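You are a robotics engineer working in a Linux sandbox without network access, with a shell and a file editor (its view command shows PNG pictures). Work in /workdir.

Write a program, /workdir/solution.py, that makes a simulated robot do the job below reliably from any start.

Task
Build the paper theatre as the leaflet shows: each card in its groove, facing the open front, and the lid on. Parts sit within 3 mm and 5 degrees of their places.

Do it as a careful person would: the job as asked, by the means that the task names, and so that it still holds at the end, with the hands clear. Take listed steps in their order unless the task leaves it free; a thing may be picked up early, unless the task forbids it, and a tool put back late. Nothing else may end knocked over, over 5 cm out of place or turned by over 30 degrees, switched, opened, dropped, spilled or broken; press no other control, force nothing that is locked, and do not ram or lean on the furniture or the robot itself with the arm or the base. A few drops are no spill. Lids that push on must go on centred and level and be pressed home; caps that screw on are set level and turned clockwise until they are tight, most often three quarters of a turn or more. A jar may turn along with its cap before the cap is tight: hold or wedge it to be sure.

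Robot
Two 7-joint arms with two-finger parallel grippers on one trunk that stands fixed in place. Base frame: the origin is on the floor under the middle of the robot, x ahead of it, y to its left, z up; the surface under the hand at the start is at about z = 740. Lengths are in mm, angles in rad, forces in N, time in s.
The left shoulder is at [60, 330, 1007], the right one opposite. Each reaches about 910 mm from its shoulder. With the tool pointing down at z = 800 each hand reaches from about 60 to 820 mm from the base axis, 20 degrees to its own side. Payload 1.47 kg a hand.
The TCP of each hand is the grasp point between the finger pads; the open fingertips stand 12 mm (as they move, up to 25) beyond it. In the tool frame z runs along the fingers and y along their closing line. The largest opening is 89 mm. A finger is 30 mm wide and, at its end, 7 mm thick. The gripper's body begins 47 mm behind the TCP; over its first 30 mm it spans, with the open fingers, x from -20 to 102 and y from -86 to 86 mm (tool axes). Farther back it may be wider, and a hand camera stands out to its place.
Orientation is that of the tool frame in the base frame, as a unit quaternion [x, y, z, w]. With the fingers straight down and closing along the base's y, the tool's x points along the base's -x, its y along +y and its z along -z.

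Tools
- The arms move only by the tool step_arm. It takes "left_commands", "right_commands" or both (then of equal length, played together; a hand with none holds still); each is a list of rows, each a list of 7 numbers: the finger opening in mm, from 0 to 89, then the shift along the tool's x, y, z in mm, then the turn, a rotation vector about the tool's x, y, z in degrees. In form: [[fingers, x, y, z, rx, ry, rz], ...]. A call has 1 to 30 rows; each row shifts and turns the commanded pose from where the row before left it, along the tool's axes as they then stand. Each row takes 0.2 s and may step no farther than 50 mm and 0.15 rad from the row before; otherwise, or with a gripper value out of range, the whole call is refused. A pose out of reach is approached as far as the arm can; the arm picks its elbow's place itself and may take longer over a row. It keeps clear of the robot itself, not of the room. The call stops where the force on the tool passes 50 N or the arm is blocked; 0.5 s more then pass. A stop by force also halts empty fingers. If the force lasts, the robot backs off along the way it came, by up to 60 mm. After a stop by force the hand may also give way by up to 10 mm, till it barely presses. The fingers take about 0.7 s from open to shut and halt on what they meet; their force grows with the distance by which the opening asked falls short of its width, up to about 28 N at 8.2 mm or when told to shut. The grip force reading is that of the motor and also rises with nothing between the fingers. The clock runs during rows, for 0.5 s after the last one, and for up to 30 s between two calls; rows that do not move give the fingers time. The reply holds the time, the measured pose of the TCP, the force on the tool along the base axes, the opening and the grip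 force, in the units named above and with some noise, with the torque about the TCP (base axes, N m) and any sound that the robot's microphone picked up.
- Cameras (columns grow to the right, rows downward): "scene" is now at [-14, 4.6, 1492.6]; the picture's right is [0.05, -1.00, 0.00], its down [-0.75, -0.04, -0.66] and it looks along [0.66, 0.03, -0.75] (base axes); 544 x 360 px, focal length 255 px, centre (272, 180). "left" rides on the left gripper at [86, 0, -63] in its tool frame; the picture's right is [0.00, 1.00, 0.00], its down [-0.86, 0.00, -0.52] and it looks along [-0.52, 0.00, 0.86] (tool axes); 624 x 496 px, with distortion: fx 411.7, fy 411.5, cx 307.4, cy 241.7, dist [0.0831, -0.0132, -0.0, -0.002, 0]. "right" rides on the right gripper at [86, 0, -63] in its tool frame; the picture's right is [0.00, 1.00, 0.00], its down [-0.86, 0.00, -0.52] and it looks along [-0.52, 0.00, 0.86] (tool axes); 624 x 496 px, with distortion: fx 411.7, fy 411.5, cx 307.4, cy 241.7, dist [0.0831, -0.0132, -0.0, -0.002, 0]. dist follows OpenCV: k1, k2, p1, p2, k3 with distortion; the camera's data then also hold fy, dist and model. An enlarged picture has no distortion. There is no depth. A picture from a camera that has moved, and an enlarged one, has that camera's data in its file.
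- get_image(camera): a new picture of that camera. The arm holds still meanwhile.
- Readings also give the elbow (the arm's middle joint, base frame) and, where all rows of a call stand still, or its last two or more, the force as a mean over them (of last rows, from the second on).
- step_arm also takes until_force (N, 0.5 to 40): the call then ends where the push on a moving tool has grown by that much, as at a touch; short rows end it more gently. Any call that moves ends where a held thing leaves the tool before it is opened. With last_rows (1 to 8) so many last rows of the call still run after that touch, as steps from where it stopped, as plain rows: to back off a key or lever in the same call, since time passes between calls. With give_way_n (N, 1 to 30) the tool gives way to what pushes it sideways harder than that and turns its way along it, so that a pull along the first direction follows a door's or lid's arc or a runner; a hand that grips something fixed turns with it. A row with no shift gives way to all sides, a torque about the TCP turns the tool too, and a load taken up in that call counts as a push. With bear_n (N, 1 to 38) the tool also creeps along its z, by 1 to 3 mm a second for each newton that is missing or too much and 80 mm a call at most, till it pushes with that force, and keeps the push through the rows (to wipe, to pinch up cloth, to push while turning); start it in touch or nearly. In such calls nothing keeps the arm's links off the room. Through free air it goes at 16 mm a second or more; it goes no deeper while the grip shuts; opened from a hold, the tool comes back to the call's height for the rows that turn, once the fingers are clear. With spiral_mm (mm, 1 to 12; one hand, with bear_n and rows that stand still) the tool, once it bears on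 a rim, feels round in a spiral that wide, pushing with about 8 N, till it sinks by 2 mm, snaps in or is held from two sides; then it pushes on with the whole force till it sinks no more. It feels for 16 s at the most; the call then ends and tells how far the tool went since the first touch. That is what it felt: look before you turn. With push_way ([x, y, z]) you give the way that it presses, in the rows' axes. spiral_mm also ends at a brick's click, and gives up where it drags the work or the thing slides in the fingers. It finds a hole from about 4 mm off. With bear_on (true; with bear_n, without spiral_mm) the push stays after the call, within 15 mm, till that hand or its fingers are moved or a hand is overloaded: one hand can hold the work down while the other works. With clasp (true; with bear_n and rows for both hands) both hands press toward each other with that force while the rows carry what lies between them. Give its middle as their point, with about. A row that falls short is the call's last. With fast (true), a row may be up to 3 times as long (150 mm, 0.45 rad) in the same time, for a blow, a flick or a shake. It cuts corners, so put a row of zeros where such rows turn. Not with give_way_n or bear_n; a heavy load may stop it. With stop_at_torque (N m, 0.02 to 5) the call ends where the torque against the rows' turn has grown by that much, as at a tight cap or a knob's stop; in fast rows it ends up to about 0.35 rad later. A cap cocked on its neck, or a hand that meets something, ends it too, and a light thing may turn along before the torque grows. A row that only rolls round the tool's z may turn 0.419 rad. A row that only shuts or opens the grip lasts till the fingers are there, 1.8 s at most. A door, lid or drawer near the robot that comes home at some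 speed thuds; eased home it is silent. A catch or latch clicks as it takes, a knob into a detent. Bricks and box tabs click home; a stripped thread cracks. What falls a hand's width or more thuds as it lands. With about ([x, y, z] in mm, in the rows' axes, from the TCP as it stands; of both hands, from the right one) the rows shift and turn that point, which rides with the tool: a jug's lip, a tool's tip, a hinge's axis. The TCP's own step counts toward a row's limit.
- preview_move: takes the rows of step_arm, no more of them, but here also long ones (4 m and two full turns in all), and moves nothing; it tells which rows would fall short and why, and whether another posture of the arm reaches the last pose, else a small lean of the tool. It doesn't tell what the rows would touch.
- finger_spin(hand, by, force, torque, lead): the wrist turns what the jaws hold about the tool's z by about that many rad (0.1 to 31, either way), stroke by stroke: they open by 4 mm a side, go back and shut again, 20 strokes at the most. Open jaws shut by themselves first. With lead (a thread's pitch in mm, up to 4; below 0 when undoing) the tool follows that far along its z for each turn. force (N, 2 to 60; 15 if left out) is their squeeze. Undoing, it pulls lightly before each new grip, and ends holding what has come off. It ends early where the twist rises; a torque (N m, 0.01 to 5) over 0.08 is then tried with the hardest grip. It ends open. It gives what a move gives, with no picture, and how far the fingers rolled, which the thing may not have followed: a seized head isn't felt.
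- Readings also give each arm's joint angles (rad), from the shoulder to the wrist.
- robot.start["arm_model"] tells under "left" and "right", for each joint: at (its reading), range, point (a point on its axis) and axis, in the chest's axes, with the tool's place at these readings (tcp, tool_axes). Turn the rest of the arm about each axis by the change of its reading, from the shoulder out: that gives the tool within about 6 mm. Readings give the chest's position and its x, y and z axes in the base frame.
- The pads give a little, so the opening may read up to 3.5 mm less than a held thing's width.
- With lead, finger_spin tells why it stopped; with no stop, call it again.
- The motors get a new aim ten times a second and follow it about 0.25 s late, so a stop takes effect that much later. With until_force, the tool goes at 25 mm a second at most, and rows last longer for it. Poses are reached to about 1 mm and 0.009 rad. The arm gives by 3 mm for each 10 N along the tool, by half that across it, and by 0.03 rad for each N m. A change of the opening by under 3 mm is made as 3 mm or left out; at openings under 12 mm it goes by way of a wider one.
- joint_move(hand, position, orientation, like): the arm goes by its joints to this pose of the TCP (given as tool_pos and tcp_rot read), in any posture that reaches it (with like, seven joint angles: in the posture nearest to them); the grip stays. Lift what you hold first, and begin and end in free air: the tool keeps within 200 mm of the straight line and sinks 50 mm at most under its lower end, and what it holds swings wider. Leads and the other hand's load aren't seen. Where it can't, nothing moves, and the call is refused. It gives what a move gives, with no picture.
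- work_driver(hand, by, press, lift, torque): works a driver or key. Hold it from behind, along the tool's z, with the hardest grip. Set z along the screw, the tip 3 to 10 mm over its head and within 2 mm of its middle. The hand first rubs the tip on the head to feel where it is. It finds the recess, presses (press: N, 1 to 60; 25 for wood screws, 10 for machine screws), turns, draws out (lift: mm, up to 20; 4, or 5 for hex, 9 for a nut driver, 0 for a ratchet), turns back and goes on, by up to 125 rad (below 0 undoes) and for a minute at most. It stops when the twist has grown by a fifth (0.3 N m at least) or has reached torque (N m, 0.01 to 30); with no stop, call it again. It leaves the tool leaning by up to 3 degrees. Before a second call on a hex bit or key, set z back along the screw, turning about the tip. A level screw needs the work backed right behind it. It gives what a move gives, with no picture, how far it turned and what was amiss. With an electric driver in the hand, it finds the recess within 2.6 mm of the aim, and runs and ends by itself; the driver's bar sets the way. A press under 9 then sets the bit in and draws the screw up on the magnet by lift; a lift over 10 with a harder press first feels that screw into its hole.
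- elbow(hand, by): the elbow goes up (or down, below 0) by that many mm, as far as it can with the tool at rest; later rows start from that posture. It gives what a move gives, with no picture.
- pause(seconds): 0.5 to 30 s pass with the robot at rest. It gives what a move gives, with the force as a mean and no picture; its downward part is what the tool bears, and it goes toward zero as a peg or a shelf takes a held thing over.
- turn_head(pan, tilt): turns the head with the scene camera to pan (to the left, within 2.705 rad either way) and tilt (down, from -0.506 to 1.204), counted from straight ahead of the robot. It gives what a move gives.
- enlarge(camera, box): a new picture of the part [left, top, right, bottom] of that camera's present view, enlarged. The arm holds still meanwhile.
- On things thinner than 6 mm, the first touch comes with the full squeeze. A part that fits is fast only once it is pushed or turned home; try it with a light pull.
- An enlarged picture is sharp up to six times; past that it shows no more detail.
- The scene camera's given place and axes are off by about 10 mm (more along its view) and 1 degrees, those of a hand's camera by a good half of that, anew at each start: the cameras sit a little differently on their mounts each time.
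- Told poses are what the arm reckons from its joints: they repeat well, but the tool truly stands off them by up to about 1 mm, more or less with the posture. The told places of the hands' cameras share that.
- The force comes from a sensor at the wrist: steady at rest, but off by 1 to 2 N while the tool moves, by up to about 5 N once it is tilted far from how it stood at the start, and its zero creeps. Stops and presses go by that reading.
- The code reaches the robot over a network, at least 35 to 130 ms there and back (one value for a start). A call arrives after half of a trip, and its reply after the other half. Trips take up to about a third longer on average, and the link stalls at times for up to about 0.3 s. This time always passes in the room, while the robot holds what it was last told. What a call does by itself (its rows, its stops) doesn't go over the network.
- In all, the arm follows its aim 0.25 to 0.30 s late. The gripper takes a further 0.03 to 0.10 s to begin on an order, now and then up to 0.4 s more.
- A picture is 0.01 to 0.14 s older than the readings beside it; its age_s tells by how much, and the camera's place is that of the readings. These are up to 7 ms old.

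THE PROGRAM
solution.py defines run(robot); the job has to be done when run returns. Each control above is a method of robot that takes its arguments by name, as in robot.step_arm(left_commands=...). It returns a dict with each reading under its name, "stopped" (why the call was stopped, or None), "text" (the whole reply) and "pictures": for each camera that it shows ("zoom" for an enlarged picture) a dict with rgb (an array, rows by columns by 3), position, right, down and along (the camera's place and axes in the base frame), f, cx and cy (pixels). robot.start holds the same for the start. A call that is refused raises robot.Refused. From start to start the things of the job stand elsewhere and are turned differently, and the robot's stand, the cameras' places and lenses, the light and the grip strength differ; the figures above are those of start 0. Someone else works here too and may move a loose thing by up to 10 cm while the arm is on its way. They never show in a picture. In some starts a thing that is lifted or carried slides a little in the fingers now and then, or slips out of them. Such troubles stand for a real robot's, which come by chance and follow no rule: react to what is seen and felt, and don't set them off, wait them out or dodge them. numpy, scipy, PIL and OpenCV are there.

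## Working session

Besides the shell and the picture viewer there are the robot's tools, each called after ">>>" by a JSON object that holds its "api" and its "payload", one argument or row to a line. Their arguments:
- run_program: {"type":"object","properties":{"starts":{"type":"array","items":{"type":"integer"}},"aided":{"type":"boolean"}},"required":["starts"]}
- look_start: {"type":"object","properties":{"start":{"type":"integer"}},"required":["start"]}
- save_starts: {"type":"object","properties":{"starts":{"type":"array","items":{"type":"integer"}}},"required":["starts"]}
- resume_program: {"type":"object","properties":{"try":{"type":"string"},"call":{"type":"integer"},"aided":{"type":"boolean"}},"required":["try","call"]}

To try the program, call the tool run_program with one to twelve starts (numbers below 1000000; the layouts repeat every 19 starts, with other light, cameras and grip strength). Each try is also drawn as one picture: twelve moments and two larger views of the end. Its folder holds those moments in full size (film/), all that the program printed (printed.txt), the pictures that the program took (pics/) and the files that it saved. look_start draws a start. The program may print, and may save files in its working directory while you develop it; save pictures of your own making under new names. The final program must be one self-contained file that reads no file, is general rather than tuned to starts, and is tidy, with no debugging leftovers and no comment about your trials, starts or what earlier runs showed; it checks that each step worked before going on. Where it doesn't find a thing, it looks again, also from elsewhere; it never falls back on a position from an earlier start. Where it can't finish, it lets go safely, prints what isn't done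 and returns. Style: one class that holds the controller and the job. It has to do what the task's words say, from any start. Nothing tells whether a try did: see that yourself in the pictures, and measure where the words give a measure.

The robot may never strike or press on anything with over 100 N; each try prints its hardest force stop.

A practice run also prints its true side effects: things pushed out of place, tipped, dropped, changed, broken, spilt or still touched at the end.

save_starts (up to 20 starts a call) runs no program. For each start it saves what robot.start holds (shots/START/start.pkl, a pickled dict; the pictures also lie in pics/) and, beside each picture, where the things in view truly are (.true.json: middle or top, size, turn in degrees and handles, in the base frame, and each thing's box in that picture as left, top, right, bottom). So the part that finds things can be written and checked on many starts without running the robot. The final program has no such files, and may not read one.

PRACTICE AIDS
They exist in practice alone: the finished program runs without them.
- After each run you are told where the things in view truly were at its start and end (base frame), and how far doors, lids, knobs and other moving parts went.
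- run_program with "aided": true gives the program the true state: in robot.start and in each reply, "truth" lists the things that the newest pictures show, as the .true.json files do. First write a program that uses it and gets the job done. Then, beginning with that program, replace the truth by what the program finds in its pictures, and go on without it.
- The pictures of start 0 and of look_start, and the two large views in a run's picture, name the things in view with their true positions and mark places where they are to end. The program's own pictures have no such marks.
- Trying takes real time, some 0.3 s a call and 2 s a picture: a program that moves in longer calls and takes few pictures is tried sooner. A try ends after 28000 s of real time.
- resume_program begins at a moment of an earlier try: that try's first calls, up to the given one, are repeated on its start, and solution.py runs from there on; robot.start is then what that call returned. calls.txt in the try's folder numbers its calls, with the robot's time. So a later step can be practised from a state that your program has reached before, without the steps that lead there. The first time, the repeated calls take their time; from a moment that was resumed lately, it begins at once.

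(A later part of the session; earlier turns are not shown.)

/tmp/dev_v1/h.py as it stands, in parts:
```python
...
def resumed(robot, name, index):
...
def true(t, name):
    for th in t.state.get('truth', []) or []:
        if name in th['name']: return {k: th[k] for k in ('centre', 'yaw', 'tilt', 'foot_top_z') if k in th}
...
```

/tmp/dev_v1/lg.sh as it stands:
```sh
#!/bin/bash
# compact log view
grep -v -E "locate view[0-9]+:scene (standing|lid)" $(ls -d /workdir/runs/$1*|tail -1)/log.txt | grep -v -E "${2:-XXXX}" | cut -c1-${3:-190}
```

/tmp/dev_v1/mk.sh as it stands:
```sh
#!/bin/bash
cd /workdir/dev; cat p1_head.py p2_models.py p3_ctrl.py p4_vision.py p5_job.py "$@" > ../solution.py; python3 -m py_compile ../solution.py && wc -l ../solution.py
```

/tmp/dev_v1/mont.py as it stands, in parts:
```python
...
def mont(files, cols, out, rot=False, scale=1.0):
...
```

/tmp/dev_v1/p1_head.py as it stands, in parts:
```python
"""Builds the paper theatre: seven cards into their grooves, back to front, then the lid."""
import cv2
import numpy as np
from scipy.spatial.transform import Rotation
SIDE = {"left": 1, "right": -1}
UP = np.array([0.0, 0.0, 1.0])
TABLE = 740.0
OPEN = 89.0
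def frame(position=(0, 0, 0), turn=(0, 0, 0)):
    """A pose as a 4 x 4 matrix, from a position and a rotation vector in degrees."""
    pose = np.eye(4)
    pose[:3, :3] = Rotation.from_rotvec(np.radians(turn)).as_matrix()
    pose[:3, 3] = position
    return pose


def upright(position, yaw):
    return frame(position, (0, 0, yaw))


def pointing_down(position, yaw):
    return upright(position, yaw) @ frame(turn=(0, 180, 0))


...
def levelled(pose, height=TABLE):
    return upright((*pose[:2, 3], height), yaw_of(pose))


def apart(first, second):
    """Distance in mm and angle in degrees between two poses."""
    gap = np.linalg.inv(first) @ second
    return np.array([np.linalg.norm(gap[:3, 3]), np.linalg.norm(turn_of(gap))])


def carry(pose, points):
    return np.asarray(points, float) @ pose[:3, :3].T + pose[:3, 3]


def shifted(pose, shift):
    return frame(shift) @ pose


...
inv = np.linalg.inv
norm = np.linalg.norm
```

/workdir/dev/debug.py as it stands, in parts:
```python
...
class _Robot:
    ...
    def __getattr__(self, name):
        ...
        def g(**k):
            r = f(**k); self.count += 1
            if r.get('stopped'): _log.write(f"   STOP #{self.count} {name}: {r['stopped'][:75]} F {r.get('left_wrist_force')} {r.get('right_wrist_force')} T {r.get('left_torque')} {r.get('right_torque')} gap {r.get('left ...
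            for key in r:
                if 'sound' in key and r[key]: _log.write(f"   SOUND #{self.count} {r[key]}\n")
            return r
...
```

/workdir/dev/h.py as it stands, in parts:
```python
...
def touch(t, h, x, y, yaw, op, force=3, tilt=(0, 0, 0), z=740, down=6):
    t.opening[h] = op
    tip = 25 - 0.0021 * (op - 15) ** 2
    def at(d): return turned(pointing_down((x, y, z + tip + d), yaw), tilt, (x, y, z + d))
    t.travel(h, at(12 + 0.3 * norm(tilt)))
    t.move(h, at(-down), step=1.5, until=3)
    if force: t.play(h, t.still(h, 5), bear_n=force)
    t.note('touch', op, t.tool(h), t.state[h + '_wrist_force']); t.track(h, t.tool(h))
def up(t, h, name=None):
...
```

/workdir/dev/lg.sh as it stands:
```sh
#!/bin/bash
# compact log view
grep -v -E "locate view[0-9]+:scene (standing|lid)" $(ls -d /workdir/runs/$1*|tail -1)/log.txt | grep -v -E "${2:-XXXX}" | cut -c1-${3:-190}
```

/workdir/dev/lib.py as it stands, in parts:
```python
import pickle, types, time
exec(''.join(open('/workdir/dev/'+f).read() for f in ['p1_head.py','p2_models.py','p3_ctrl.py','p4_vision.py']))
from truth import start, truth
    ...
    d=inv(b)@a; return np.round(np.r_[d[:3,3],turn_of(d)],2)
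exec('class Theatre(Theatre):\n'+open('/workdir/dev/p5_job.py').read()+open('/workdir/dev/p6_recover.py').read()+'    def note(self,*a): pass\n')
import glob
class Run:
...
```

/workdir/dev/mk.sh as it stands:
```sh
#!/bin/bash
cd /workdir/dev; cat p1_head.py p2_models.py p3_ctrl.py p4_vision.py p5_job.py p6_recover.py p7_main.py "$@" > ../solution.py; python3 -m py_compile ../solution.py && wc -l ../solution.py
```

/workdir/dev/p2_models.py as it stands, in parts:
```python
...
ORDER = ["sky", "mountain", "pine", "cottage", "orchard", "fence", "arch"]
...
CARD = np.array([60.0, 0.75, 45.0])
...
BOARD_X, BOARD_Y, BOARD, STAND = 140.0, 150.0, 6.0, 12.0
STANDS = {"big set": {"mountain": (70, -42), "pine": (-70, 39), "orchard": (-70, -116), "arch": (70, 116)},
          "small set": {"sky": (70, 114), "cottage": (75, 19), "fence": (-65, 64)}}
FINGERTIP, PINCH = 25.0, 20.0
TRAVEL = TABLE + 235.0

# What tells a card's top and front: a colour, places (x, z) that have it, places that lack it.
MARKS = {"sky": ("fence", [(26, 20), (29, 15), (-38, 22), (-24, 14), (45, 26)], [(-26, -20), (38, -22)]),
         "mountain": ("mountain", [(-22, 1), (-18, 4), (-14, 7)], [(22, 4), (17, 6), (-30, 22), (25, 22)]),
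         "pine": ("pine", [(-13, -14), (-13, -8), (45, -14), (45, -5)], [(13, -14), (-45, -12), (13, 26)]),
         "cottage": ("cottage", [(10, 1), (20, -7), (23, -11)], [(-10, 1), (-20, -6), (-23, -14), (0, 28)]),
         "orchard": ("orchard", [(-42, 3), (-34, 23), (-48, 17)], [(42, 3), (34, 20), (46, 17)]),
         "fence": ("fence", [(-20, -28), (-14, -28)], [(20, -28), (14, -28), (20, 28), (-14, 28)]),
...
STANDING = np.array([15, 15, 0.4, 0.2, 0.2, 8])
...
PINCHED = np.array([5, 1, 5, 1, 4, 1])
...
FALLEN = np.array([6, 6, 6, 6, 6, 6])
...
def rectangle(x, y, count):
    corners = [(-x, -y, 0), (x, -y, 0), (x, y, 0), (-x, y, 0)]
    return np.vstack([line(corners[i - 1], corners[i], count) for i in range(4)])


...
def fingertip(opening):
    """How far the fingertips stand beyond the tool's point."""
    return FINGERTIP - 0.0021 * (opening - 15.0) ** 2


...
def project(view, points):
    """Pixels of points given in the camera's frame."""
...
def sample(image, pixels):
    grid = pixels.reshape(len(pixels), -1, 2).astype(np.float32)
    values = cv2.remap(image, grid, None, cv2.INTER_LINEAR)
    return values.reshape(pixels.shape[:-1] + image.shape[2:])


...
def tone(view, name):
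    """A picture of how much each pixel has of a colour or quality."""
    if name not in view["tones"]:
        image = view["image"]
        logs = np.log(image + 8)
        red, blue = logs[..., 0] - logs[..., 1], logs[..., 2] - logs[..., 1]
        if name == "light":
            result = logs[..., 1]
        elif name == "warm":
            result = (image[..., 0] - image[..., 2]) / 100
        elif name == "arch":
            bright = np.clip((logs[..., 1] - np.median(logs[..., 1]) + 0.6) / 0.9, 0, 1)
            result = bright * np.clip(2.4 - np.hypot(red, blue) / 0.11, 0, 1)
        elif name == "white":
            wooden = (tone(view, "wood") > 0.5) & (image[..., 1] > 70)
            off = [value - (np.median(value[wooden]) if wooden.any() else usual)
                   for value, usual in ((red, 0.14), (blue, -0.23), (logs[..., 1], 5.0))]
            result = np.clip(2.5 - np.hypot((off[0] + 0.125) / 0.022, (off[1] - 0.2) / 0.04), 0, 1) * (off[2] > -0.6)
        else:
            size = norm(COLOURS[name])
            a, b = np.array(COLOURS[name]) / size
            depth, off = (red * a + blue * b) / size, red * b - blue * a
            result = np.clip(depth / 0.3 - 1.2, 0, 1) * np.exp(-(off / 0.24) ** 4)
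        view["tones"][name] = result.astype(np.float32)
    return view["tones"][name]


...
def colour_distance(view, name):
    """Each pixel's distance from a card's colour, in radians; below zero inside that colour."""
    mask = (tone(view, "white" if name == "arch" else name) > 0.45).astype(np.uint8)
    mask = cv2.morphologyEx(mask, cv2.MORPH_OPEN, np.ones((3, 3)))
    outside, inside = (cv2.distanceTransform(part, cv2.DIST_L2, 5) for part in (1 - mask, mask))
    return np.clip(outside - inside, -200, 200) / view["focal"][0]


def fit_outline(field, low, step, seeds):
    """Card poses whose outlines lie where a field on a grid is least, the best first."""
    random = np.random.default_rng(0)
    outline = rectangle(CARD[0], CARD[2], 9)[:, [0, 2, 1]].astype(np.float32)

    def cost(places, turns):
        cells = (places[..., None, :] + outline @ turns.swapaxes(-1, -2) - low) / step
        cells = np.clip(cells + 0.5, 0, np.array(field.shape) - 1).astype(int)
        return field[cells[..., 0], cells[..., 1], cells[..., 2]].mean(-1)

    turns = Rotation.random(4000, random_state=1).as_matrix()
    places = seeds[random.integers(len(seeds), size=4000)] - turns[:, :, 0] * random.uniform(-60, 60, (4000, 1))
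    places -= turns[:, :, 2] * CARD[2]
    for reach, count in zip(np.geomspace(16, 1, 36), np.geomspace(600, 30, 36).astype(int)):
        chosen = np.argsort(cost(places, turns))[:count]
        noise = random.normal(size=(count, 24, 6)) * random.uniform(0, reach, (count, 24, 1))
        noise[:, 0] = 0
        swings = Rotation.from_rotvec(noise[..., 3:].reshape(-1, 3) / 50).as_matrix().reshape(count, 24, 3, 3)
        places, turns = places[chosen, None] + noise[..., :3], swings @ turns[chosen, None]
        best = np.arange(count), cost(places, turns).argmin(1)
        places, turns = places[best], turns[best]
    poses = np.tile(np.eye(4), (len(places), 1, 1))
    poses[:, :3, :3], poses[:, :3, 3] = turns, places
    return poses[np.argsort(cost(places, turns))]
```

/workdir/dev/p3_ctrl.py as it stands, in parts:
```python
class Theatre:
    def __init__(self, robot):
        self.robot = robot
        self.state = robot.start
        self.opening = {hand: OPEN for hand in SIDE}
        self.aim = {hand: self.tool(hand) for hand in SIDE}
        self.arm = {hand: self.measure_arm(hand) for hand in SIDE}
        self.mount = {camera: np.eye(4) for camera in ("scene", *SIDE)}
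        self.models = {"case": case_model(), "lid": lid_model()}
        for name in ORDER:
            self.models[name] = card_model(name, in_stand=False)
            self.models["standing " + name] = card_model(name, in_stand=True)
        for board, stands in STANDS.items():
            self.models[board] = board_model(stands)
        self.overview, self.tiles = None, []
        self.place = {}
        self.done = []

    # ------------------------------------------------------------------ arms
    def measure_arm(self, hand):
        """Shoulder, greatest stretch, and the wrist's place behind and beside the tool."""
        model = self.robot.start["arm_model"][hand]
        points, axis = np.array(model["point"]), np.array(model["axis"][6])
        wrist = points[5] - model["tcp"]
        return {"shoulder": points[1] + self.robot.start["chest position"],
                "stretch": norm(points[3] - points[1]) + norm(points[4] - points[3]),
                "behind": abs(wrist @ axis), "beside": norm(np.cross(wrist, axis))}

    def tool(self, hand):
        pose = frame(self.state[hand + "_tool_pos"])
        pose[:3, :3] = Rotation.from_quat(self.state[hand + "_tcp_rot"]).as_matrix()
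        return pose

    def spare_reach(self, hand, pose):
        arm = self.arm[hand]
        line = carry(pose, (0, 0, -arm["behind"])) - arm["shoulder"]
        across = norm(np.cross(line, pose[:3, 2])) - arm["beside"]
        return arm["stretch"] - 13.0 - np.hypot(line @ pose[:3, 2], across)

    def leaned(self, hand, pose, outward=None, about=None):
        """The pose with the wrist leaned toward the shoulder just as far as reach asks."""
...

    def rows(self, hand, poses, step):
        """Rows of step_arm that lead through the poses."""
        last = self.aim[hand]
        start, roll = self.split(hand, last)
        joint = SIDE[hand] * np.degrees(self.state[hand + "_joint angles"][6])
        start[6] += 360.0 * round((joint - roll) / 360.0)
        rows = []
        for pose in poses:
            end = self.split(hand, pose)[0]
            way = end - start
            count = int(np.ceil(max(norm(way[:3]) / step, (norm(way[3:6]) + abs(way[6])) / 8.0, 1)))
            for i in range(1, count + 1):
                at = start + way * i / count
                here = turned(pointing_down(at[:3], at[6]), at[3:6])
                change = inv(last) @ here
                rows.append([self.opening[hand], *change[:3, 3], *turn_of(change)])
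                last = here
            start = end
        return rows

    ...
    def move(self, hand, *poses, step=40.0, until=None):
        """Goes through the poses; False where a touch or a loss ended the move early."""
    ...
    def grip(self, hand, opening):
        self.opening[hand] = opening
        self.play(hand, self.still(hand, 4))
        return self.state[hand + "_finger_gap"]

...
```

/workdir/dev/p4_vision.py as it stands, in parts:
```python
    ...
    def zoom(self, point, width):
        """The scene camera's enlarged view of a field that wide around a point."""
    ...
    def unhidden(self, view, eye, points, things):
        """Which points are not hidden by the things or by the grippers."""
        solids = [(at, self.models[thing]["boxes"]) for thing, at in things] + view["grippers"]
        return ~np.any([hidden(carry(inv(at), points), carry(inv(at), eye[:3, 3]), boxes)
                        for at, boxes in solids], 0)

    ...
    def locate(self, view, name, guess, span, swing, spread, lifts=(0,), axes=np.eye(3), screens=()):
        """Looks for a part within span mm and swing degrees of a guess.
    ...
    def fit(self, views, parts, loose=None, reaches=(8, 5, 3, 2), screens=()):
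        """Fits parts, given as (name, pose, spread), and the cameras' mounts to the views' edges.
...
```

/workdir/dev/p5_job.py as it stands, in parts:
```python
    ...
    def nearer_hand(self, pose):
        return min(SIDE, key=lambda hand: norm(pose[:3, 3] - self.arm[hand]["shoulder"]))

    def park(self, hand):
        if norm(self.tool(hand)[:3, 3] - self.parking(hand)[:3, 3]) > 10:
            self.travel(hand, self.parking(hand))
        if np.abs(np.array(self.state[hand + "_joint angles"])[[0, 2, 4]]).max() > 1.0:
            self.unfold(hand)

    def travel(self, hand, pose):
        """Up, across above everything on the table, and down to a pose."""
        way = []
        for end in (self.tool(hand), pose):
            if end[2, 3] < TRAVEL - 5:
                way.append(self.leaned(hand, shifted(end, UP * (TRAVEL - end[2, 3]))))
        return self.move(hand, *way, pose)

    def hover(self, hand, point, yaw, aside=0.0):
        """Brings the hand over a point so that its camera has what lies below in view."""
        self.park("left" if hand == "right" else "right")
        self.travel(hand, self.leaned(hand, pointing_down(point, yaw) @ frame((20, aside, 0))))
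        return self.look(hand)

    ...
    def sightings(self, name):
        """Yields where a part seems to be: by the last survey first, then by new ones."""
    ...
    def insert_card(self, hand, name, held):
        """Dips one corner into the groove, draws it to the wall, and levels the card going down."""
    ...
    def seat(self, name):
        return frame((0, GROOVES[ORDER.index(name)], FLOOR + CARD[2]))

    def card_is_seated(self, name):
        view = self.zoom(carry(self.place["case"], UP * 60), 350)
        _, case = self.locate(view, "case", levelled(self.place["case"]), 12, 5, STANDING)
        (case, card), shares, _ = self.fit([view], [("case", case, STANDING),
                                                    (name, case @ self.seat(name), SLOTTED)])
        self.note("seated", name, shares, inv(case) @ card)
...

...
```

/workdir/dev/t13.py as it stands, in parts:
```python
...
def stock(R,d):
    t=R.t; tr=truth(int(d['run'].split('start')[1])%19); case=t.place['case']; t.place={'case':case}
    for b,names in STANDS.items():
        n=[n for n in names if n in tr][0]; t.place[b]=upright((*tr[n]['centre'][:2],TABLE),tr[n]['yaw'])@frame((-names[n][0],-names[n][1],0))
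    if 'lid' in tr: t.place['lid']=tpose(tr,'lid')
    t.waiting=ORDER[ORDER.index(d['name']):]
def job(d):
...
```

View /workdir/dev/m.png

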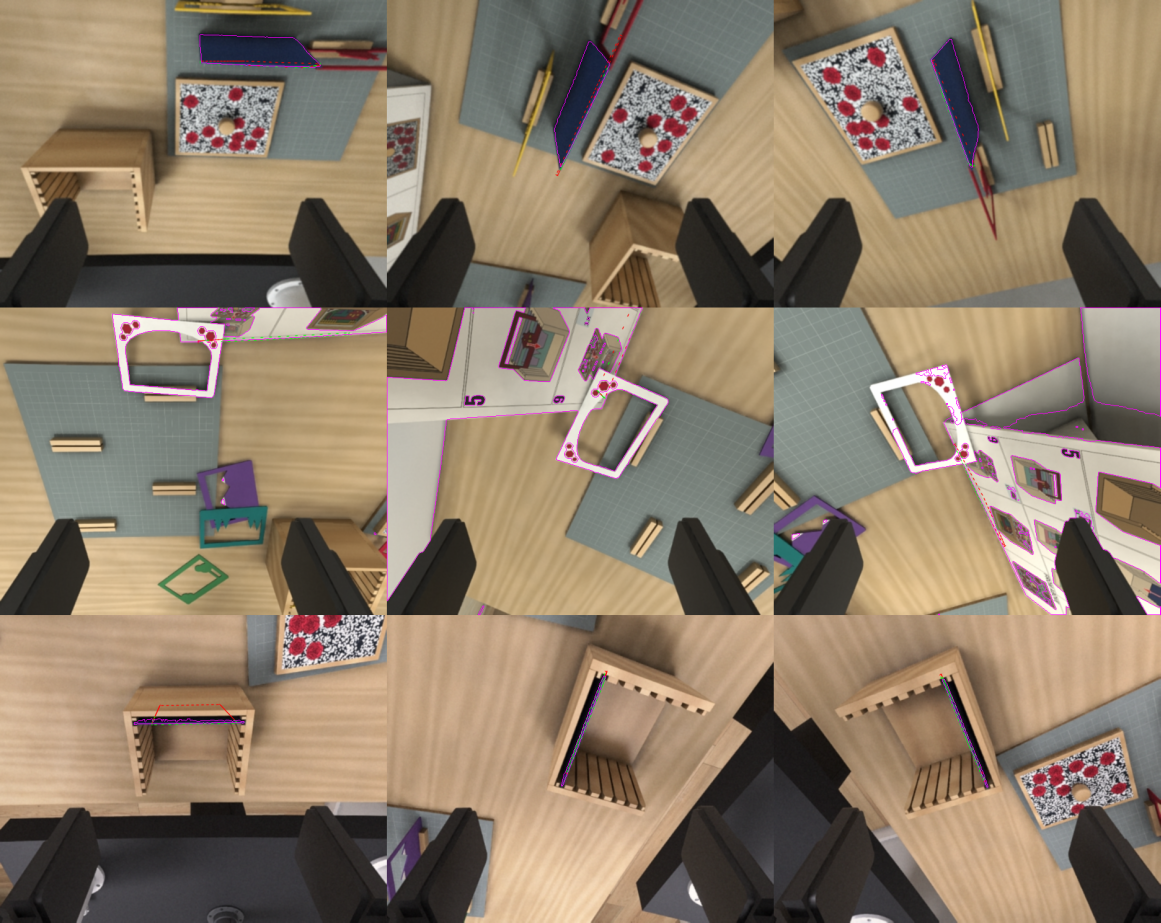

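```bash
cd /workdir/dev; python3 - <<'EOF'
s=open('p2_models.py').read()
s=s.replace('''    outline = rectangle(CARD[0], CARD[2], 9)[:, [0, 2, 1]].astype(np.float32)
''','''    outline = np.vstack([rectangle(CARD[0], CARD[2], 9), rectangle(CARD[0] + 7, CARD[2] + 7, 4)])[:, [0, 2, 1]]
''').replace('''        return field[cells[..., 0], cells[..., 1], cells[..., 2]].mean(-1)
''','''        gaps = field[cells[..., 0], cells[..., 1], cells[..., 2]]
        return np.abs(gaps[..., :36]).mean(-1) + np.clip(4 - gaps[..., 36:], 0, 8).mean(-1)
''').replace("lie where a field on a grid is least, the best first","lie where a distance on a grid is zero, the best first")
s=s.replace('''/ 0.04), 0, 1) * (off[2] > -0.6)
''','''/ 0.04), 0, 1) * (off[2] > -0.6)
            result[image.min(2) > 230] = 1
''')
s+='''

def hand_outline(opening):
    """Points on the hand's surface, with the layer of the relief that each is tried against."""
    half, tip = opening / 2, fingertip(opening)
    knuckle = 51 + 0.55 * opening - 0.0017 * opening ** 2
    finger = [(half, tip), (half + 3.3, tip), (half + 6.5, tip), (half + 13.5, tip - 8.5),
              (half, tip - 20), (half + 13.5, tip - 25), (half + 17, tip - 44)]
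    fine = [(x, s * y, z) for x in np.linspace(-15, 15, 6) for s in (-1, 1) for y, z in finger]
    coarse = [(0, s * y, z) for s in (-1, 1)
              for y, z in np.linspace((half + 20, tip - 50), (knuckle - 5, tip - 64 - opening / 8), 3)]
    coarse += [(0, s * (knuckle - 8), -68) for s in (-1, 1)]
    coarse += [(x, y, z) for y in np.linspace(-44, 44, 6) for z, xs in ((-50, (-16, 2, 20)), (-95, (-28, 28))) for x in xs]
    coarse += [(x, y, z) for y in (-9, 9) for x, z in ((-50, -84), (46, -105), (64, -85), (82, -66), (100, -76))]
    coarse += [(45 * x, 45 * y, z) for x, y in ((1, 0), (0, 1), (-1, 0), (0, -1)) for z in (-130, -180, -230, -280)]
    return np.array(fine + coarse, np.float32), np.repeat([0, 1], [len(fine), len(coarse)])


def relief_of(solids):
    """Heights over the floor plan, as a fine and a coarse layer, of solids given as (pose, boxes)."""
    heights = np.zeros(PLAN_SIZE, np.float32)
    blocks = [carry(pose, list(product(*np.transpose(box)))) for pose, boxes in solids for box in boxes]
    for corners in sorted(blocks, key=lambda corners: corners[:, 2].max()):
        cells = np.round((corners[:, 1::-1] - PLAN_LOW[::-1]) * 16 / CELL).astype(np.int32)
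        cv2.fillConvexPoly(heights, cv2.convexHull(cells), float(corners[:, 2].max()), shift=4)
    return np.array([cv2.dilate(heights, cv2.getStructuringElement(cv2.MORPH_ELLIPSE, (size, size))) + lift
                     for size, lift in ((3, 0), (13, 8))])


def height_at(relief, points, layers=0):
    cells = np.clip((points[..., :2] - PLAN_LOW) / CELL + 0.5, 0, np.array(PLAN_SIZE) - 1).astype(int)
    return relief[layers, cells[..., 0], cells[..., 1]]


def headroom(relief, poses, points, layers=0):
    """How far the lowest of some points, carried by each of the poses, stays over the relief."""
    points = points @ poses[..., :3, :3].swapaxes(-1, -2) + poses[..., None, :3, 3]
    return (points[..., 2] - height_at(relief, points, layers)).min(-1)


def card_edge(edge):
    """The middle of a card's top (0) or further edges, with x along the edge and z outward."""
    return frame(turn=(0, 90 * edge, 0)) @ frame((0, 0, CARD[0 if edge % 2 else 2]))


def edge_hold(edge, flip, offset=0.0, skew=0.0, bend=0.0, depth=PINCH, aside=0.0):
    """The tool on a card's edge: skewed within the card's plane, bent out of it, tips at a depth."""
    return (card_edge(edge) @ frame((offset, 0, 0), (0, skew, 0)) @ frame(turn=(-bend, 0, 0))
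            @ pointing_down((0, aside, FINGERTIP - depth), flip))
'''
s=s.replace('''TRAVEL = TABLE + 235.0
''','''TRAVEL = TABLE + 235.0

# The floor plan on which grasps and pushes are tried, and the robot's own body in it.
PLAN_LOW, PLAN_SIZE, CELL = np.array([-200.0, -800.0]), (650, 950), 2.0
BODY = [((-300, -485, 0), (185, 485, TABLE + 25)), ((-300, -480, 0), (10, 480, 1500)),
        ((0, 230, 0), (160, 430, 1100)), ((0, -430, 0), (160, -230, 1100))]
''')
open('p2_models.py','w').write(s)
s=open('p1_head.py').read()
s=s.replace('import cv2\n','from itertools import product\n\nimport cv2\n')
open('p1_head.py','w').write(s)
s=open('p3_ctrl.py').read()
s=s.replace('''        arm = self.arm[hand]
        line = carry(pose, (0, 0, -arm["behind"])) - arm["shoulder"]
        across = norm(np.cross(line, pose[:3, 2])) - arm["beside"]
        return arm["stretch"] - 13.0 - np.hypot(line @ pose[:3, 2], across)
''','''        arm, axis = self.arm[hand], pose[..., :3, 2]
        line = pose[..., :3, 3] - arm["behind"] * axis - arm["shoulder"]
        across = norm(np.cross(line, axis), axis=-1) - arm["beside"]
        return arm["stretch"] - 13.0 - np.hypot((line * axis).sum(-1), across)

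    def can_reach(self, hand, poses):
        """Which poses are neither too far off nor too near the shoulder, and within the roll's range."""
        line = poses[..., :3, 3] - self.arm[hand]["shoulder"]
        wrist = (line - self.arm[hand]["behind"] * poses[..., :3, 2])[..., :2]
        camera = poses[..., :2, 0] - poses[..., :2, 2] * poses[..., 2:3, 0] / (poses[..., 2:3, 2] - 1)
        facing = (camera * wrist).sum(-1) / norm(wrist, axis=-1)
        return ((self.spare_reach(hand, poses) > 0) & (facing > -0.94)
                & (np.minimum(norm(wrist, axis=-1), norm(line[..., :2], axis=-1)) > 235))

    def way_is_open(self, hand, *poses):
        """Asks the robot whether the arm would get through the poses."""
        rows = [[float(value) for value in row] for row in self.rows(hand, poses, 200.0, 30.0)]
        try:
            return "fall short" not in self.robot.preview_move(**{hand + "_commands": rows})["text"]
        except self.robot.Refused:
            return False
''')
s=s.replace('def rows(self, hand, poses, step):','def rows(self, hand, poses, step, turn=8.0):').replace('abs(way[6])) / 8.0, 1)','abs(way[6])) / turn, 1)')
s=s.replace('''        self.done = []
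''','''        self.waiting = list(ORDER)
        self.table = upright((BODY[0][1][0], 0, TABLE), 0)
''')
open('p3_ctrl.py','w').write(s)
s=open('p5_job.py').read()
s=s.replace('''    def travel(self, hand, pose):
        """Up, across above everything on the table, and down to a pose."""
        way = []
        for end in (self.tool(hand), pose):
            if end[2, 3] < TRAVEL - 5:
                way.append(self.leaned(hand, shifted(end, UP * (TRAVEL - end[2, 3]))))
        return self.move(hand, *way, pose)

    def hover(self, hand, point, yaw, aside=0.0):''','''    def way_to(self, hand, pose):
        """Up, across above everything on the table, and down to a pose."""
        return [self.leaned(hand, shifted(end, UP * (TRAVEL - end[2, 3])))
                for end in (self.tool(hand), pose) if end[2, 3] < TRAVEL - 5] + [pose]

    def travel(self, hand, pose):
        return self.move(hand, *self.way_to(hand, pose))

    def hover(self, hand, point, yaw, aside=0.0, back=20.0):''').replace('frame((20, aside, 0))','frame((back, aside, 0))')
s=s.replace('"left" if hand == "right" else "right"','OTHER[hand]')
open('p5_job.py','w').write(s)
s=open('p1_head.py').read()
s=s.replace('UP = np','OTHER = {"left": "right", "right": "left"}\nUP = np')
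open('p1_head.py','w').write(s)
EOF
cat > p6_recover.py <<'EOF'

    # ------------------------------------------------- finding a fallen card

    def things(self, fallen):
        """What stands on the table beside a fallen part, each with its pose."""
        things = [(name, pose) for name, pose in self.place.items() if name != fallen]
        for board, stands in STANDS.items():
            things += [(name, self.place[board] @ frame((x, y, BOARD + CARD[2])))
                       for name, (x, y) in stands.items() if name in self.waiting and name != fallen]
        return things

    def note_places(self):
        """Notes where the lid and the two boards with their stands are."""
        self.place["lid"] = next(self.sightings("lid"))
        for board, stands in STANDS.items():
            name, (x, y) = next(iter(stands.items()))
            self.place[board] = levelled(next(self.sightings("standing " + name))) @ frame((-x, -y, 0))

    def check_places(self):
        """Looks from the head whether the loose things are still where they were."""
        for hand in SIDE:
            self.park(hand)
        for name, pose in self.place.items():
            view = self.zoom(pose[:3, 3], 640)
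            sure, seen = self.locate(view, name, pose, 120, 45, STANDING)
            if sure > 0.6 and (apart(pose, seen) > (6, 3)).any():
                self.place[name] = levelled(seen, pose[2, 3])

    def look_around(self, point, rolls):
        """Pictures of a place from several sides."""
        hand = self.nearer_hand(frame(point))
        line = (point - self.arm[hand]["shoulder"])[:2]
        point = [*(point[:2] + line * max(330 / norm(line) - 1, 0)), TABLE + 260]
        self.opening[hand] = OPEN
        facing = 180 + np.degrees(np.arctan2(line[1], line[0]))
        return [self.hover(hand, point, facing + roll, back=60) for roll in rolls]

    def distance_field(self, views, name, grid):
        """How far each point lies outside the space that has a card's colour in all views."""
        gaps, cap = [], 20.0
        for view in views:
            local = carry(inv(self.eye(view)), grid)
            pixels = project(view, local)
            inside = ((pixels > 0) & (pixels < np.array(view["image"].shape[1::-1]) - 1)).all(-1)
            gaps.append(np.where(inside, sample(colour_distance(view, name), pixels) * local[..., 2], np.nan))
        gaps = np.array(gaps)
        near = ((gaps < cap).sum(0) >= 2) & (grid[..., 2] > TABLE - 1)
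        for view, gap in zip(views, gaps):
            shown = self.unhidden(view, self.eye(view), grid[near], self.things(name))
            gap[near] = np.where(shown | (gap[near] < 0), gap[near], np.nan)
        field = np.clip(np.nan_to_num(gaps, nan=-cap).max(0), -cap, cap)
        return np.where(near, np.where(np.isfinite(gaps).sum(0) >= 2, field, cap / 2), cap)

    def coloured_share(self, views, name, pose):
        """How much of a card's border, where it should be in sight, has the card's colour."""
        points, hits = carry(pose, rectangle(CARD[0] - 4, CARD[2] - 4, 10)[:, [0, 2, 1]]), []
        for view in views:
            eye = self.eye(view)
            shown = points[self.unhidden(view, eye, points, self.things(name))]
            if len(shown):
                hits += list(sample(colour_distance(view, name), project(view, carry(inv(eye), shown))) < 0.005)
        return sum(hits) / max(len(hits), 30)

    def search_views(self, views, name, middle, span):
        """How surely, and in what pose, a card lies in any way within span of a place."""
        step = span / 45.0
        low = np.array([*(middle[:2] - span), TABLE + 1 - step])
        grid = low + step * np.stack(np.mgrid[:91, :91, :int(230 / step)], -1)
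        field = self.distance_field(views, name, grid)
        seeds, guesses = grid[np.abs(field) < step / 2], []
        for pose in fit_outline(field, low, step, seeds) if len(seeds) > 20 else ():
            if len(guesses) < 5 and all(norm(pose[:3, 3] - other[:3, 3]) > 8 for other in guesses):
                guesses.append(pose)
        if norm((self.place["case"][:3, 3] - middle)[:2]) < span:
            guesses += [self.place["case"] @ self.seat(other) for other in self.waiting]
        best = 0.0, None
        for pose in guesses:
            (pose,), (share,), _ = self.fit(views, [(name, pose, FALLEN)], reaches=(10, 7, 5, 3, 2),
                                            screens=self.things(name))
            best = max(best, (share * self.coloured_share(views, name, pose), pose), key=lambda result: result[0])
        return best

    def find_fallen(self, name, near):
        """Searches for a card from a place outward; its pose is known but for top and front."""
        zones = [np.array([x, y, TABLE]) for x in (380, 650) for y in (-300, -30, 240, 510)]
        for zone in [near, *sorted(zones, key=lambda zone: norm(zone - near))]:
            views = self.look_around(zone, (-120, 0, 120))
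            sure, card = self.search_views(views, name, zone, 220)
            if sure > 0.2 and (sure < 0.75 or norm((card[:3, 3] - zone)[:2]) > 110):
                views += self.look_around(card[:3, 3], (150, 60, -60, -150))
                sure, card = self.search_views(views, name, card[:3, 3], 140)
            if sure > 0.5:
                break
        else:
            raise RuntimeError(f"the fallen {name} card was not found")
        loose = [(thing, pose, STANDING / 2) for thing, pose in self.place.items()]
        cards = [(name, card)] + [thing for thing in self.things(name) if thing[0] in ORDER]
        poses, shares, _ = self.fit(views, loose, reaches=(12, 8, 5, 3, 2), screens=cards)
        self.note("refined", shares, [inv(a[1]) @ b for a, b in zip(loose, poses)])
        self.place.update({thing[0]: pose for thing, pose, share in zip(loose, poses, shares) if share > 0.45})
        return card if card[2, 1] > 0 else card @ frame(turn=(0, 0, 180))

    # ---------------------------------------------- picking a fallen card up

    def relief(self, fallen):
        """Heights of the table, of the things on it, of the robot and of the walls about it."""
        boards = np.array([self.place[board][:3, 3] for board in STANDS])
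        back, right = boards[:, 0].max() + 210, boards[:, 1].min() - 310
        walls = [((back, right, 0), (1200, boards[:, 1].max(), 1500)), ((0, -900, 0), (1200, right, 1500))]
        return relief_of([(pose, self.models[name]["boxes"]) for name, pose in self.things(fallen)]
                         + [(np.eye(4), BODY + walls), (self.table, [((0, -1200, -30), (1200, 1200, 0))])])

    def grasps(self, relief, card):
        """Holds on a lying or leaning card that keep the hand clear of everything, the best first.

        A pinch takes an edge between the pads; a scoop puts one pad under a raised edge.
        """
        options = []
        for edge, flip, offset in product(range(4), (0, 180), np.linspace(-1, 1, 9)):
            offset *= CARD[2 if edge % 2 else 0] - 10
            for skew, bend, depth, opening in product((-40, -20, 0, 20, 40), (-12, 0, 12), (PINCH, 8), (14, 28)):
                if opening > 20 or not bend:
                    options.append((abs(skew) / 2 + 2 * abs(bend) + (28 - opening) / 2, False, opening,
                                    (edge, flip, offset, skew, bend, depth, 0)))
            slope = np.degrees(np.arcsin((card @ card_edge(edge))[2, 2]))
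            for rise, depth in product((25, 34, 42), (14, 10, 7, 4, 1)):
                if 12 < rise - slope < 50:
                    options.append((20 + rise - slope, True, 24, (edge, flip, offset, 0, rise - slope, depth, 11.5)))
        found = []
        for cost, scoop, opening, hold in options:
            pose = card @ edge_hold(*hold)
            if pose[2, 2] > -0.4:
                continue
            way = pose @ np.array([frame((0, 0, -back)) for back in (0, 15, 35)])
            room = headroom(relief, way, *hand_outline(opening)).min()
            cost += abs(hold[2]) / 4 + 3 * (PINCH - hold[5]) + 30 * pose[2, 2] - 3 * min(room, 4)
            found += [(cost + norm(pose[:3, 3] - self.arm[hand]["shoulder"]) / 30, hand, scoop, opening, hold)
                      for hand in SIDE if room > (-1 if scoop else 1.5) and self.can_reach(hand, way).all()]
        return [grasp[1:] for grasp in sorted(found)]

    def pick_up(self, card, hand, scoop, opening, hold):
        """Takes a fallen card; gives its pose in the hand, or None where it was missed."""
        edge, flip, offset, skew, bend, depth, _ = hold
        grasp, side = card @ edge_hold(*hold), card @ card_edge(edge)
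        self.opening[hand] = float(opening)
        self.park(OTHER[hand])
        if scoop:
            outward = side[:3, 2] * (1, 1, 0) / norm(side[:2, 2])
            self.travel(hand, shifted(grasp @ frame((0, 0, -30)), 4 * outward))
            self.move(hand, shifted(grasp, 4 * outward + 5 * UP), shifted(grasp, 4 * outward - 1.5 * UP), step=2.5, until=3)
            self.note("scoop down", inv(grasp) @ self.tool(hand), self.tool(hand)[2, 3] - grasp[2, 3], self.state[hand + "_wrist_force"])
            sunk = self.tool(hand)[2, 3] - grasp[2, 3]
            if sunk < 3:
                length, way = 2 * CARD[0 if edge % 2 else 2], []
                for angle in np.radians(np.arange(0, bend - 8, 3.0)):
                    arc = length * np.array([0, np.sin(angle), np.cos(angle) - 1])
                    way.append(shifted(grasp, side[:3, :3] @ arc + UP * sunk - outward * (2 + 0.15 * arc[1])))
                self.move(hand, *way, step=3)
                self.zoom(card[:3, 3], 350)
                self.grip(hand, 0.0)
        else:
            self.travel(hand, grasp @ frame((0, 0, -35)))
            if self.move(hand, grasp, step=5, until=4):
                self.grip(hand, 0.0)
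        way = self.aim[hand] if self.holds(hand) else self.aim[hand] @ frame((0, 0, -20))
        self.move(hand, way, self.leaned(hand, shifted(way, UP * 50)), step=6)
        return inv(edge_hold(edge, flip, offset, skew, 0, depth)) if self.holds(hand) else None

    # ------------------------------------------ turning a card the right way

    def meeting_pose(self, hand, flip=180):
        """Where a hand holds a card in the air for the head to see and the other hand to take."""
        middle = frame((430, 0, TABLE + 240), (-45 * SIDE[hand], 0, 0))
        return middle @ pointing_down(UP * 55, 90 * SIDE[hand] + flip)

    def show(self, hand, name, held, pose):
        """Holds a card before the head; gives the picture and the card's pose in the hand."""
        self.travel(hand, pose)
        if not self.holds(hand):
            raise RuntimeError(f"the {name} card slipped out of the fingers")
        card = self.tool(hand) @ held
        view = self.zoom(card[:3, 3], 330)
        sure, card = self.locate(view, name, card, 40, 45, PINCHED, axes=card[:3, [2, 0, 1]])
        if sure < 0.5:
            raise RuntimeError(f"the {name} card was not made out in the hand")
        return view, inv(self.tool(hand)) @ card

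    def read_faces(self, hand, name, held):
        """Looks at both faces of a held card; gives its pose in the hand with top and front right."""
        colour, having, lacking = MARKS[name]
        readings = []
        for flip in (0, 180):
            view, held = self.show(hand, name, held, self.meeting_pose(hand, flip))
            for turn in ((0, 0, 0), (180, 0, 0), (0, 180, 0), (0, 0, 180)):
                local = inv(self.eye(view)) @ self.tool(hand) @ held @ frame(turn=turn)
                if local[:3, 1] @ local[:3, 3] > 0:
                    shades = [sample(tone(view, colour), project(view, carry(local, np.insert(marks, 1, 0, 1)))).mean()
                              for marks in (having, lacking)]
                    readings.append((shades[0] - shades[1], turn))
        self.note("faces", name, readings)
        return held @ frame(turn=max(readings)[1])

    def hand_over(self, hand, name, held, edge):
        """The other hand takes a held card by the middle of an edge; gives the card's pose in it."""
        taker = OTHER[hand]
        holds = [edge_hold(edge, flip) for flip in (0, 180)]
        hold = min(holds, key=lambda hold: (self.meeting_pose(taker) @ inv(held @ hold))[2, 2])
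        _, held = self.show(hand, name, held, self.meeting_pose(taker) @ inv(held @ hold))
        grasp = self.tool(hand) @ held @ hold
        self.opening[taker] = 30.0
        self.move(taker, grasp @ frame((0, 0, -120)), grasp @ frame((0, 0, -40)))
        if not (self.move(taker, grasp, step=5, until=4) and self.grip(taker, 0.0) > 0.5):
            raise RuntimeError(f"the {name} card was not handed over")
        self.note("both", self.state["left_wrist_force"], self.state["right_wrist_force"])
        self.grip(hand, 30.0)
        self.move(hand, self.aim[hand] @ frame((0, 0, -90)))
        self.park(hand)
        return inv(hold)

    def turn_upright(self, hand, name, held):
        """Passes a card from hand to hand until one has it well by the top edge."""
        held = self.read_faces(hand, name, held)
        for _ in range(4):
            tip, axis = carry(inv(held), (0, 0, FINGERTIP)), inv(held)[:3, 2]
            if abs(tip[0]) < 25 and 10 < CARD[2] - tip[2] < 30 and -axis[2] > 0.93:
                return hand, held
            outward = [card_edge(edge)[:3, 2] for edge in range(4)]
            edge = min((0, 1, 3), key=lambda edge: abs(outward[edge] @ axis) - 0.3 * (edge == 0))
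            hand, held = OTHER[hand], self.hand_over(hand, name, held, edge)
        raise RuntimeError(f"the {name} card could not be turned upright")
EOF
sed -i 's/t.waiting=ORDER/t.place={k:v for k,v in t.place.items()}; t.waiting=ORDER/' t13.py
OMP_NUM_THREADS=1 python3 t13.py | sed 's/  */ /g'
```

```text
 0 110 sky 0.66 [0 0 0] -0 2s | 1 110 pine 0.98 [0 0 0] 0 1s | 2 110 cottage 0.91 [ 1 0 -1] -0 1s 
 3 110 fence 0.90 [0 0 1] -0 1s | 4 111 mountain 0.95 [ 0 -1 0] -0 1s | 5 111 pine 1.00 [ 0 0 -1] 0 1s 
 6 111 cottage 0.83 [-1 -1 -1] -0 1s | 7 111 orchard 0.96 [ 1 -1 0] 0 1s | 8 111 arch 0.81 [ 0 -2 0] -0 1s 
 9 112 sky 0.96 [ 1 1 -2] 0 1s | 10 112 mountain 0.98 [1 0 0] 0 1s | 11 112 cottage 0.93 [ 1 0 -1] -0 1s 
12 112 orchard 0.94 [ 0 0 -1] -0 1s | 13 112 fence 0.89 [1 1 0] -0 1s | 14 113 sky 0.88 [ 0 -1 0] 0 1s 
15 113 mountain 0.97 [-1 0 0] -1 1s | 16 113 pine 0.99 [0 0 0] 0 1s | 17 113 cottage 0.87 [-1 -1 -1] -0 1s 
18 113 orchard 1.00 [-1 0 0] -0 1s | 19 113 arch 0.98 [0 0 0] 0 2s | 20 114 cottage 0.82 [ 1 0 -1] -0 2s 
21 114 orchard 0.98 [0 0 0] -1 1s | 22 114 arch 0.98 [0 0 0] -0 2s | 23 115 sky 0.95 [1 0 0] -0 1s 
24 115 mountain 0.95 [ 1 -1 0] 0 2s | 25 115 cottage 0.98 [1 0 0] 1 2s | 26 115 orchard 0.97 [1 0 0] -1 1s 
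27 116 sky 0.88 [ -9 2 -13] 89 1s | 28 116 mountain 0.83 [0 1 0] -0 2s | 29 116 cottage 0.33 [ -3 5 -16] -1 1s 
30 116 orchard 0.99 [ 1 1 -1] -0 1s | 31 116 fence 0.87 [1 0 0] 0 1s | 32 116 arch 0.98 [0 1 1] 0 2s 
33 117 sky 0.94 [1 0 0] 0 1s | 34 117 mountain 0.94 [0 0 0] -0 2s | 35 117 pine 0.60 [-2 1 -2] 3 1s 
36 117 fence 0.99 [ 0 -1 1] -0 1s | 37 120 pine 0.96 [0 0 0] -1 1s 
```

```bash
cd /workdir/dev; sed -i 's/max(len(hits), 30)/max(len(hits), 50)/' p6_recover.py; cat >> p6_recover.py <<'EOF'

    def recover_card(self, name, near):
        """Takes up a card that fell near a place; gives the hand and the card's pose in it."""
        self.check_places()
        for _ in range(4):
            card = self.find_fallen(name, near)
            near = card[:3, 3]
            for hand, *grasp in self.grasps(self.relief(name), card)[:16]:
                pose = card @ edge_hold(*grasp[-1])
                if self.way_is_open(hand, *self.way_to(hand, pose @ frame((0, 0, -35))), pose):
                    self.note("grasp", hand, grasp)
                    held = self.pick_up(card, hand, *grasp)
                    if held is not None:
                        return self.turn_upright(hand, name, held)
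                    break
            else:
                break
        raise RuntimeError(f"the fallen {name} card could not be taken up")
EOF
cat >> h.py <<'EOF'
def stock(t, start, name):
    import json
    tr = {}
    for c in ('scene', 'left', 'right'):
        for th in json.load(open(f'/workdir/shots/{start % 19}/pics/000_{c}.true.json'))['things']: tr[th['name'].replace(' card', '').replace('theatre ', '')] = th
    for b, names in STANDS.items():
        n = [n for n in names if n in tr][0]; t.place.setdefault(b, upright((*tr[n]['centre'][:2], TABLE), tr[n]['yaw']) @ frame((-names[n][0], -names[n][1], 0)))
    t.place.setdefault('lid', upright((*tr['lid']['centre'][:2], 758), tr['lid']['yaw']))
    t.waiting = ORDER[ORDER.index(name):]
    for n in ORDER[:ORDER.index(name)]: t.models["case"]["boxes"].append(carry(t.seat(n), [-CARD, CARD]))
EOF
cat > x11.py <<'EOF'

def _run(robot):
    t = resumed(robot, '026_start120', 34); stock(t, 120, 'pine')
    hand, held = t.recover_card('pine', t.tool('left')[:3, 3] * (1, 1, 0) + UP * TABLE)
    t.insert_card(hand, 'pine', held); t.park(hand); t.card_is_seated('pine')
EOF
sed -i "s/grip=2, /grip=2, search_views=0, find_fallen=1, pick_up=0, read_faces=0, hand_over=0, way_is_open=1, /" debug.py
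./mk.sh debug.py h.py x11.py
```

```text
1447 ../solution.py
```

>>> {"api": "resume_program", "payload": {
  "try": "026_start120",
  "call": 94
}}

```text
start 120: the program ran to its end; ended at 342 s after 56 calls; force stops 0; side effects: none; picture: runs/028_start120/film.png
truly, at the start (base frame, mm): theatre case middle [608.0, 122.0, 791.0], turned 88.0 degrees; sky card middle [705.0, -291.0, 791.0], turned -90.0 degrees; mountain card middle [563.0, 312.0, 791.0], turned -90.0 degrees; pine card middle [642.0, 453.0, 791.0], turned -90.0 degrees; cottage card middle [610.0, -296.0, 791.0], turned -90.0 degrees; orchard card middle [487.0, 452.0, 791.0], turned -90.0 degrees; fence card middle [656.0, -156.0, 791.0], turned -90.0 degrees; arch card middle [721.0, 313.0, 791.0], turned -90.0 degrees; theatre lid middle [512.0, -166.0, 763.0], turned -90.0 degrees; paper theatre parts board middle [592.0, -221.0, 749.0], turned -90.0 degrees; paper theatre parts board middle [604.0, 382.0, 749.0], turned -90.0 degrees
truly, at the end (base frame, mm): theatre case middle [451.0, 31.0, 791.0], turned -90.0 degrees; sky card middle [493.0, 31.0, 797.0], turned -90.0 degrees; mountain card middle [478.0, 31.0, 797.0], turned -90.0 degrees; pine card middle [583.0, 462.0, 747.0], turned -88.0 degrees; cottage card middle [610.0, -296.0, 791.0], turned -90.0 degrees; orchard card middle [487.0, 451.0, 791.0], turned -90.0 degrees; fence card middle [656.0, -156.0, 791.0], turned -90.0 degrees; arch card middle [719.0, 313.0, 791.0], turned -90.0 degrees; theatre lid middle [512.0, -166.0, 763.0], turned -90.0 degrees; paper theatre parts board middle [604.0, 382.0, 749.0], turned -90.0 degrees; paper theatre parts board middle [592.0, -221.0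, 749.0], turned -90.0 degrees
RuntimeError: the fallen pine card could not be taken up
```

```bash
cd /workdir/dev; ./lg.sh 028 "XXX" 200
```

```text
195.6 #3 locate view1:scene case -> [0.85 <451.30 32.48 739.96 0.03 -0.07 -90.19>]
195.6 #4 locate view2:scene big set -> [0.95 <607.71 384.43 739.87 -0.23 0.44 -89.37>]
195.6 #5 locate view3:scene small set -> [0.86 <595.77 -220.23 739.89 0.09 -0.00 -90.26>]
206.6 #12 search_views -> [0.93 <597.51 454.38 753.43 -62.57 62.49 -73.25>]
206.6 #12 refined [0.25 0.94 0.00 0.00] [<0.80 1.23 -0.00 -0.00 -0.00 -0.46> <-0.60 -1.43 -0.21 0.08 0.02 0.41> <0.00 0.00 0.00 0.00 0.00 0.00> <0.00 0.00 0.00 0.00 0.00 0.00>]
206.6 #12 find_fallen pine -> <597.51 454.38 753.43 62.52 62.60 73.42>
206.6 #13 way_is_open left -> True
206.6 #13 grasp left [True 24 [3 0 35.00 0 34.02 7 11.50]]
231.3 #17 scoop down <0.45 -2.53 -2.08 0.16 0.02 0.11> -0.99 [0.00 0.20 0.40]
239.3 #20 grip left 0.00 -> 0.00
242.9 #21 pick_up -> None
262.0 #28 search_views -> [0.96 <582.47 466.68 746.51 68.36 70.64 70.97>]
262.0 #28 refined [0.50 0.93 0.00 0.00] [<0.90 0.61 -0.00 0.00 -0.00 0.89> <-0.22 0.10 -0.08 -0.03 -0.01 -0.04> <0.00 0.00 0.00 0.00 0.00 0.00> <0.00 0.00 0.00 0.00 0.00 0.00>]
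262.0 #28 find_fallen pine -> <582.47 466.68 746.51 68.36 70.64 70.97>
262.0 #29 way_is_open left -> True
262.0 #29 grasp left [True 24 [1 0 0.00 0 41.83 1 11.50]]
274.3 #31 scoop down <0.75 -3.47 -2.81 -0.16 -0.07 -0.15> -0.70 [-0.70 0.10 2.90]
284.9 #35 grip left 0.00 -> 0.00
288.4 #36 pick_up -> None
302.3 #42 search_views -> [0.98 <582.57 464.58 746.59 -70.13 67.81 -67.76>]
302.3 #42 refined [0.35 0.98 0.00 0.00] [<-0.12 0.13 -0.00 -0.00 -0.00 -0.22> <-0.12 0.06 -0.01 -0.03 -0.08 -0.01> <0.00 0.00 0.00 0.00 0.00 0.00> <0.00 0.00 0.00 0.00 0.00 0.00>]
302.3 #42 find_fallen pine -> <582.57 464.58 746.59 68.35 70.69 70.84>
302.3 #43 way_is_open left -> True
302.3 #43 grasp left [True 24 [1 0 0.00 0 41.92 1 11.50]]
313.7 #45 scoop down <0.19 -4.01 -3.14 -0.06 -0.18 0.27> -0.88 [-0.90 0.10 2.80]
324.2 #49 grip left 0.00 -> 0.00
327.8 #50 pick_up -> None
341.5 #56 search_views -> [0.98 <582.59 462.01 746.49 70.22 -67.96 -67.91>]
341.5 #56 refined [0.40 0.98 0.00 0.00] [<0.01 -0.55 0.00 0.00 0.00 -0.56> <0.30 0.02 -0.08 -0.01 -0.04 0.03> <0.00 0.00 0.00 0.00 0.00 0.00> <0.00 0.00 0.00 0.00 0.00 0.00>]
341.5 #56 find_fallen pine -> <582.59 462.01 746.49 70.22 -67.96 -67.91>
Traceback (most recent call last):
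  File "solution.py", line 1354, in run
    try: _run(_Robot(robot))
         ~~~~^^^^^^^^^^^^^^^
  File "solution.py", line 1446, in _run
    hand, held = t.recover_card('pine', t.tool('left')[:3, 3] * (1, 1, 0) + UP * TABLE)
                 ~~~~~~~~~~~~~~^^^^^^^^^^^^^^^^^^^^^^^^^^^^^^^^^^^^^^^^^^^^^^^^^^^^^^^^
  File "solution.py", line 1292, in recover_card
    raise RuntimeError(f"the fallen {name} card could not be taken up")
RuntimeError: the fallen pine card could not be taken up
real 110
```

```bash
cd /workdir/dev; python3 - <<'EOF'
from lib import *
R=Run('028'); ids=[i for i,l in enumerate(R.log) if l['hand']=='scene'][-3:]
ims=[cv2.resize(R(i)['rgb'][:,:,::-1],(600,400)) for i in ids]+[cv2.resize(R(len(R.log)-2)['rgb'][:,:,::-1],(600,400))]
mont(ims,2,'m.png',scale=1)
EOF
```

```text
(no output)
```

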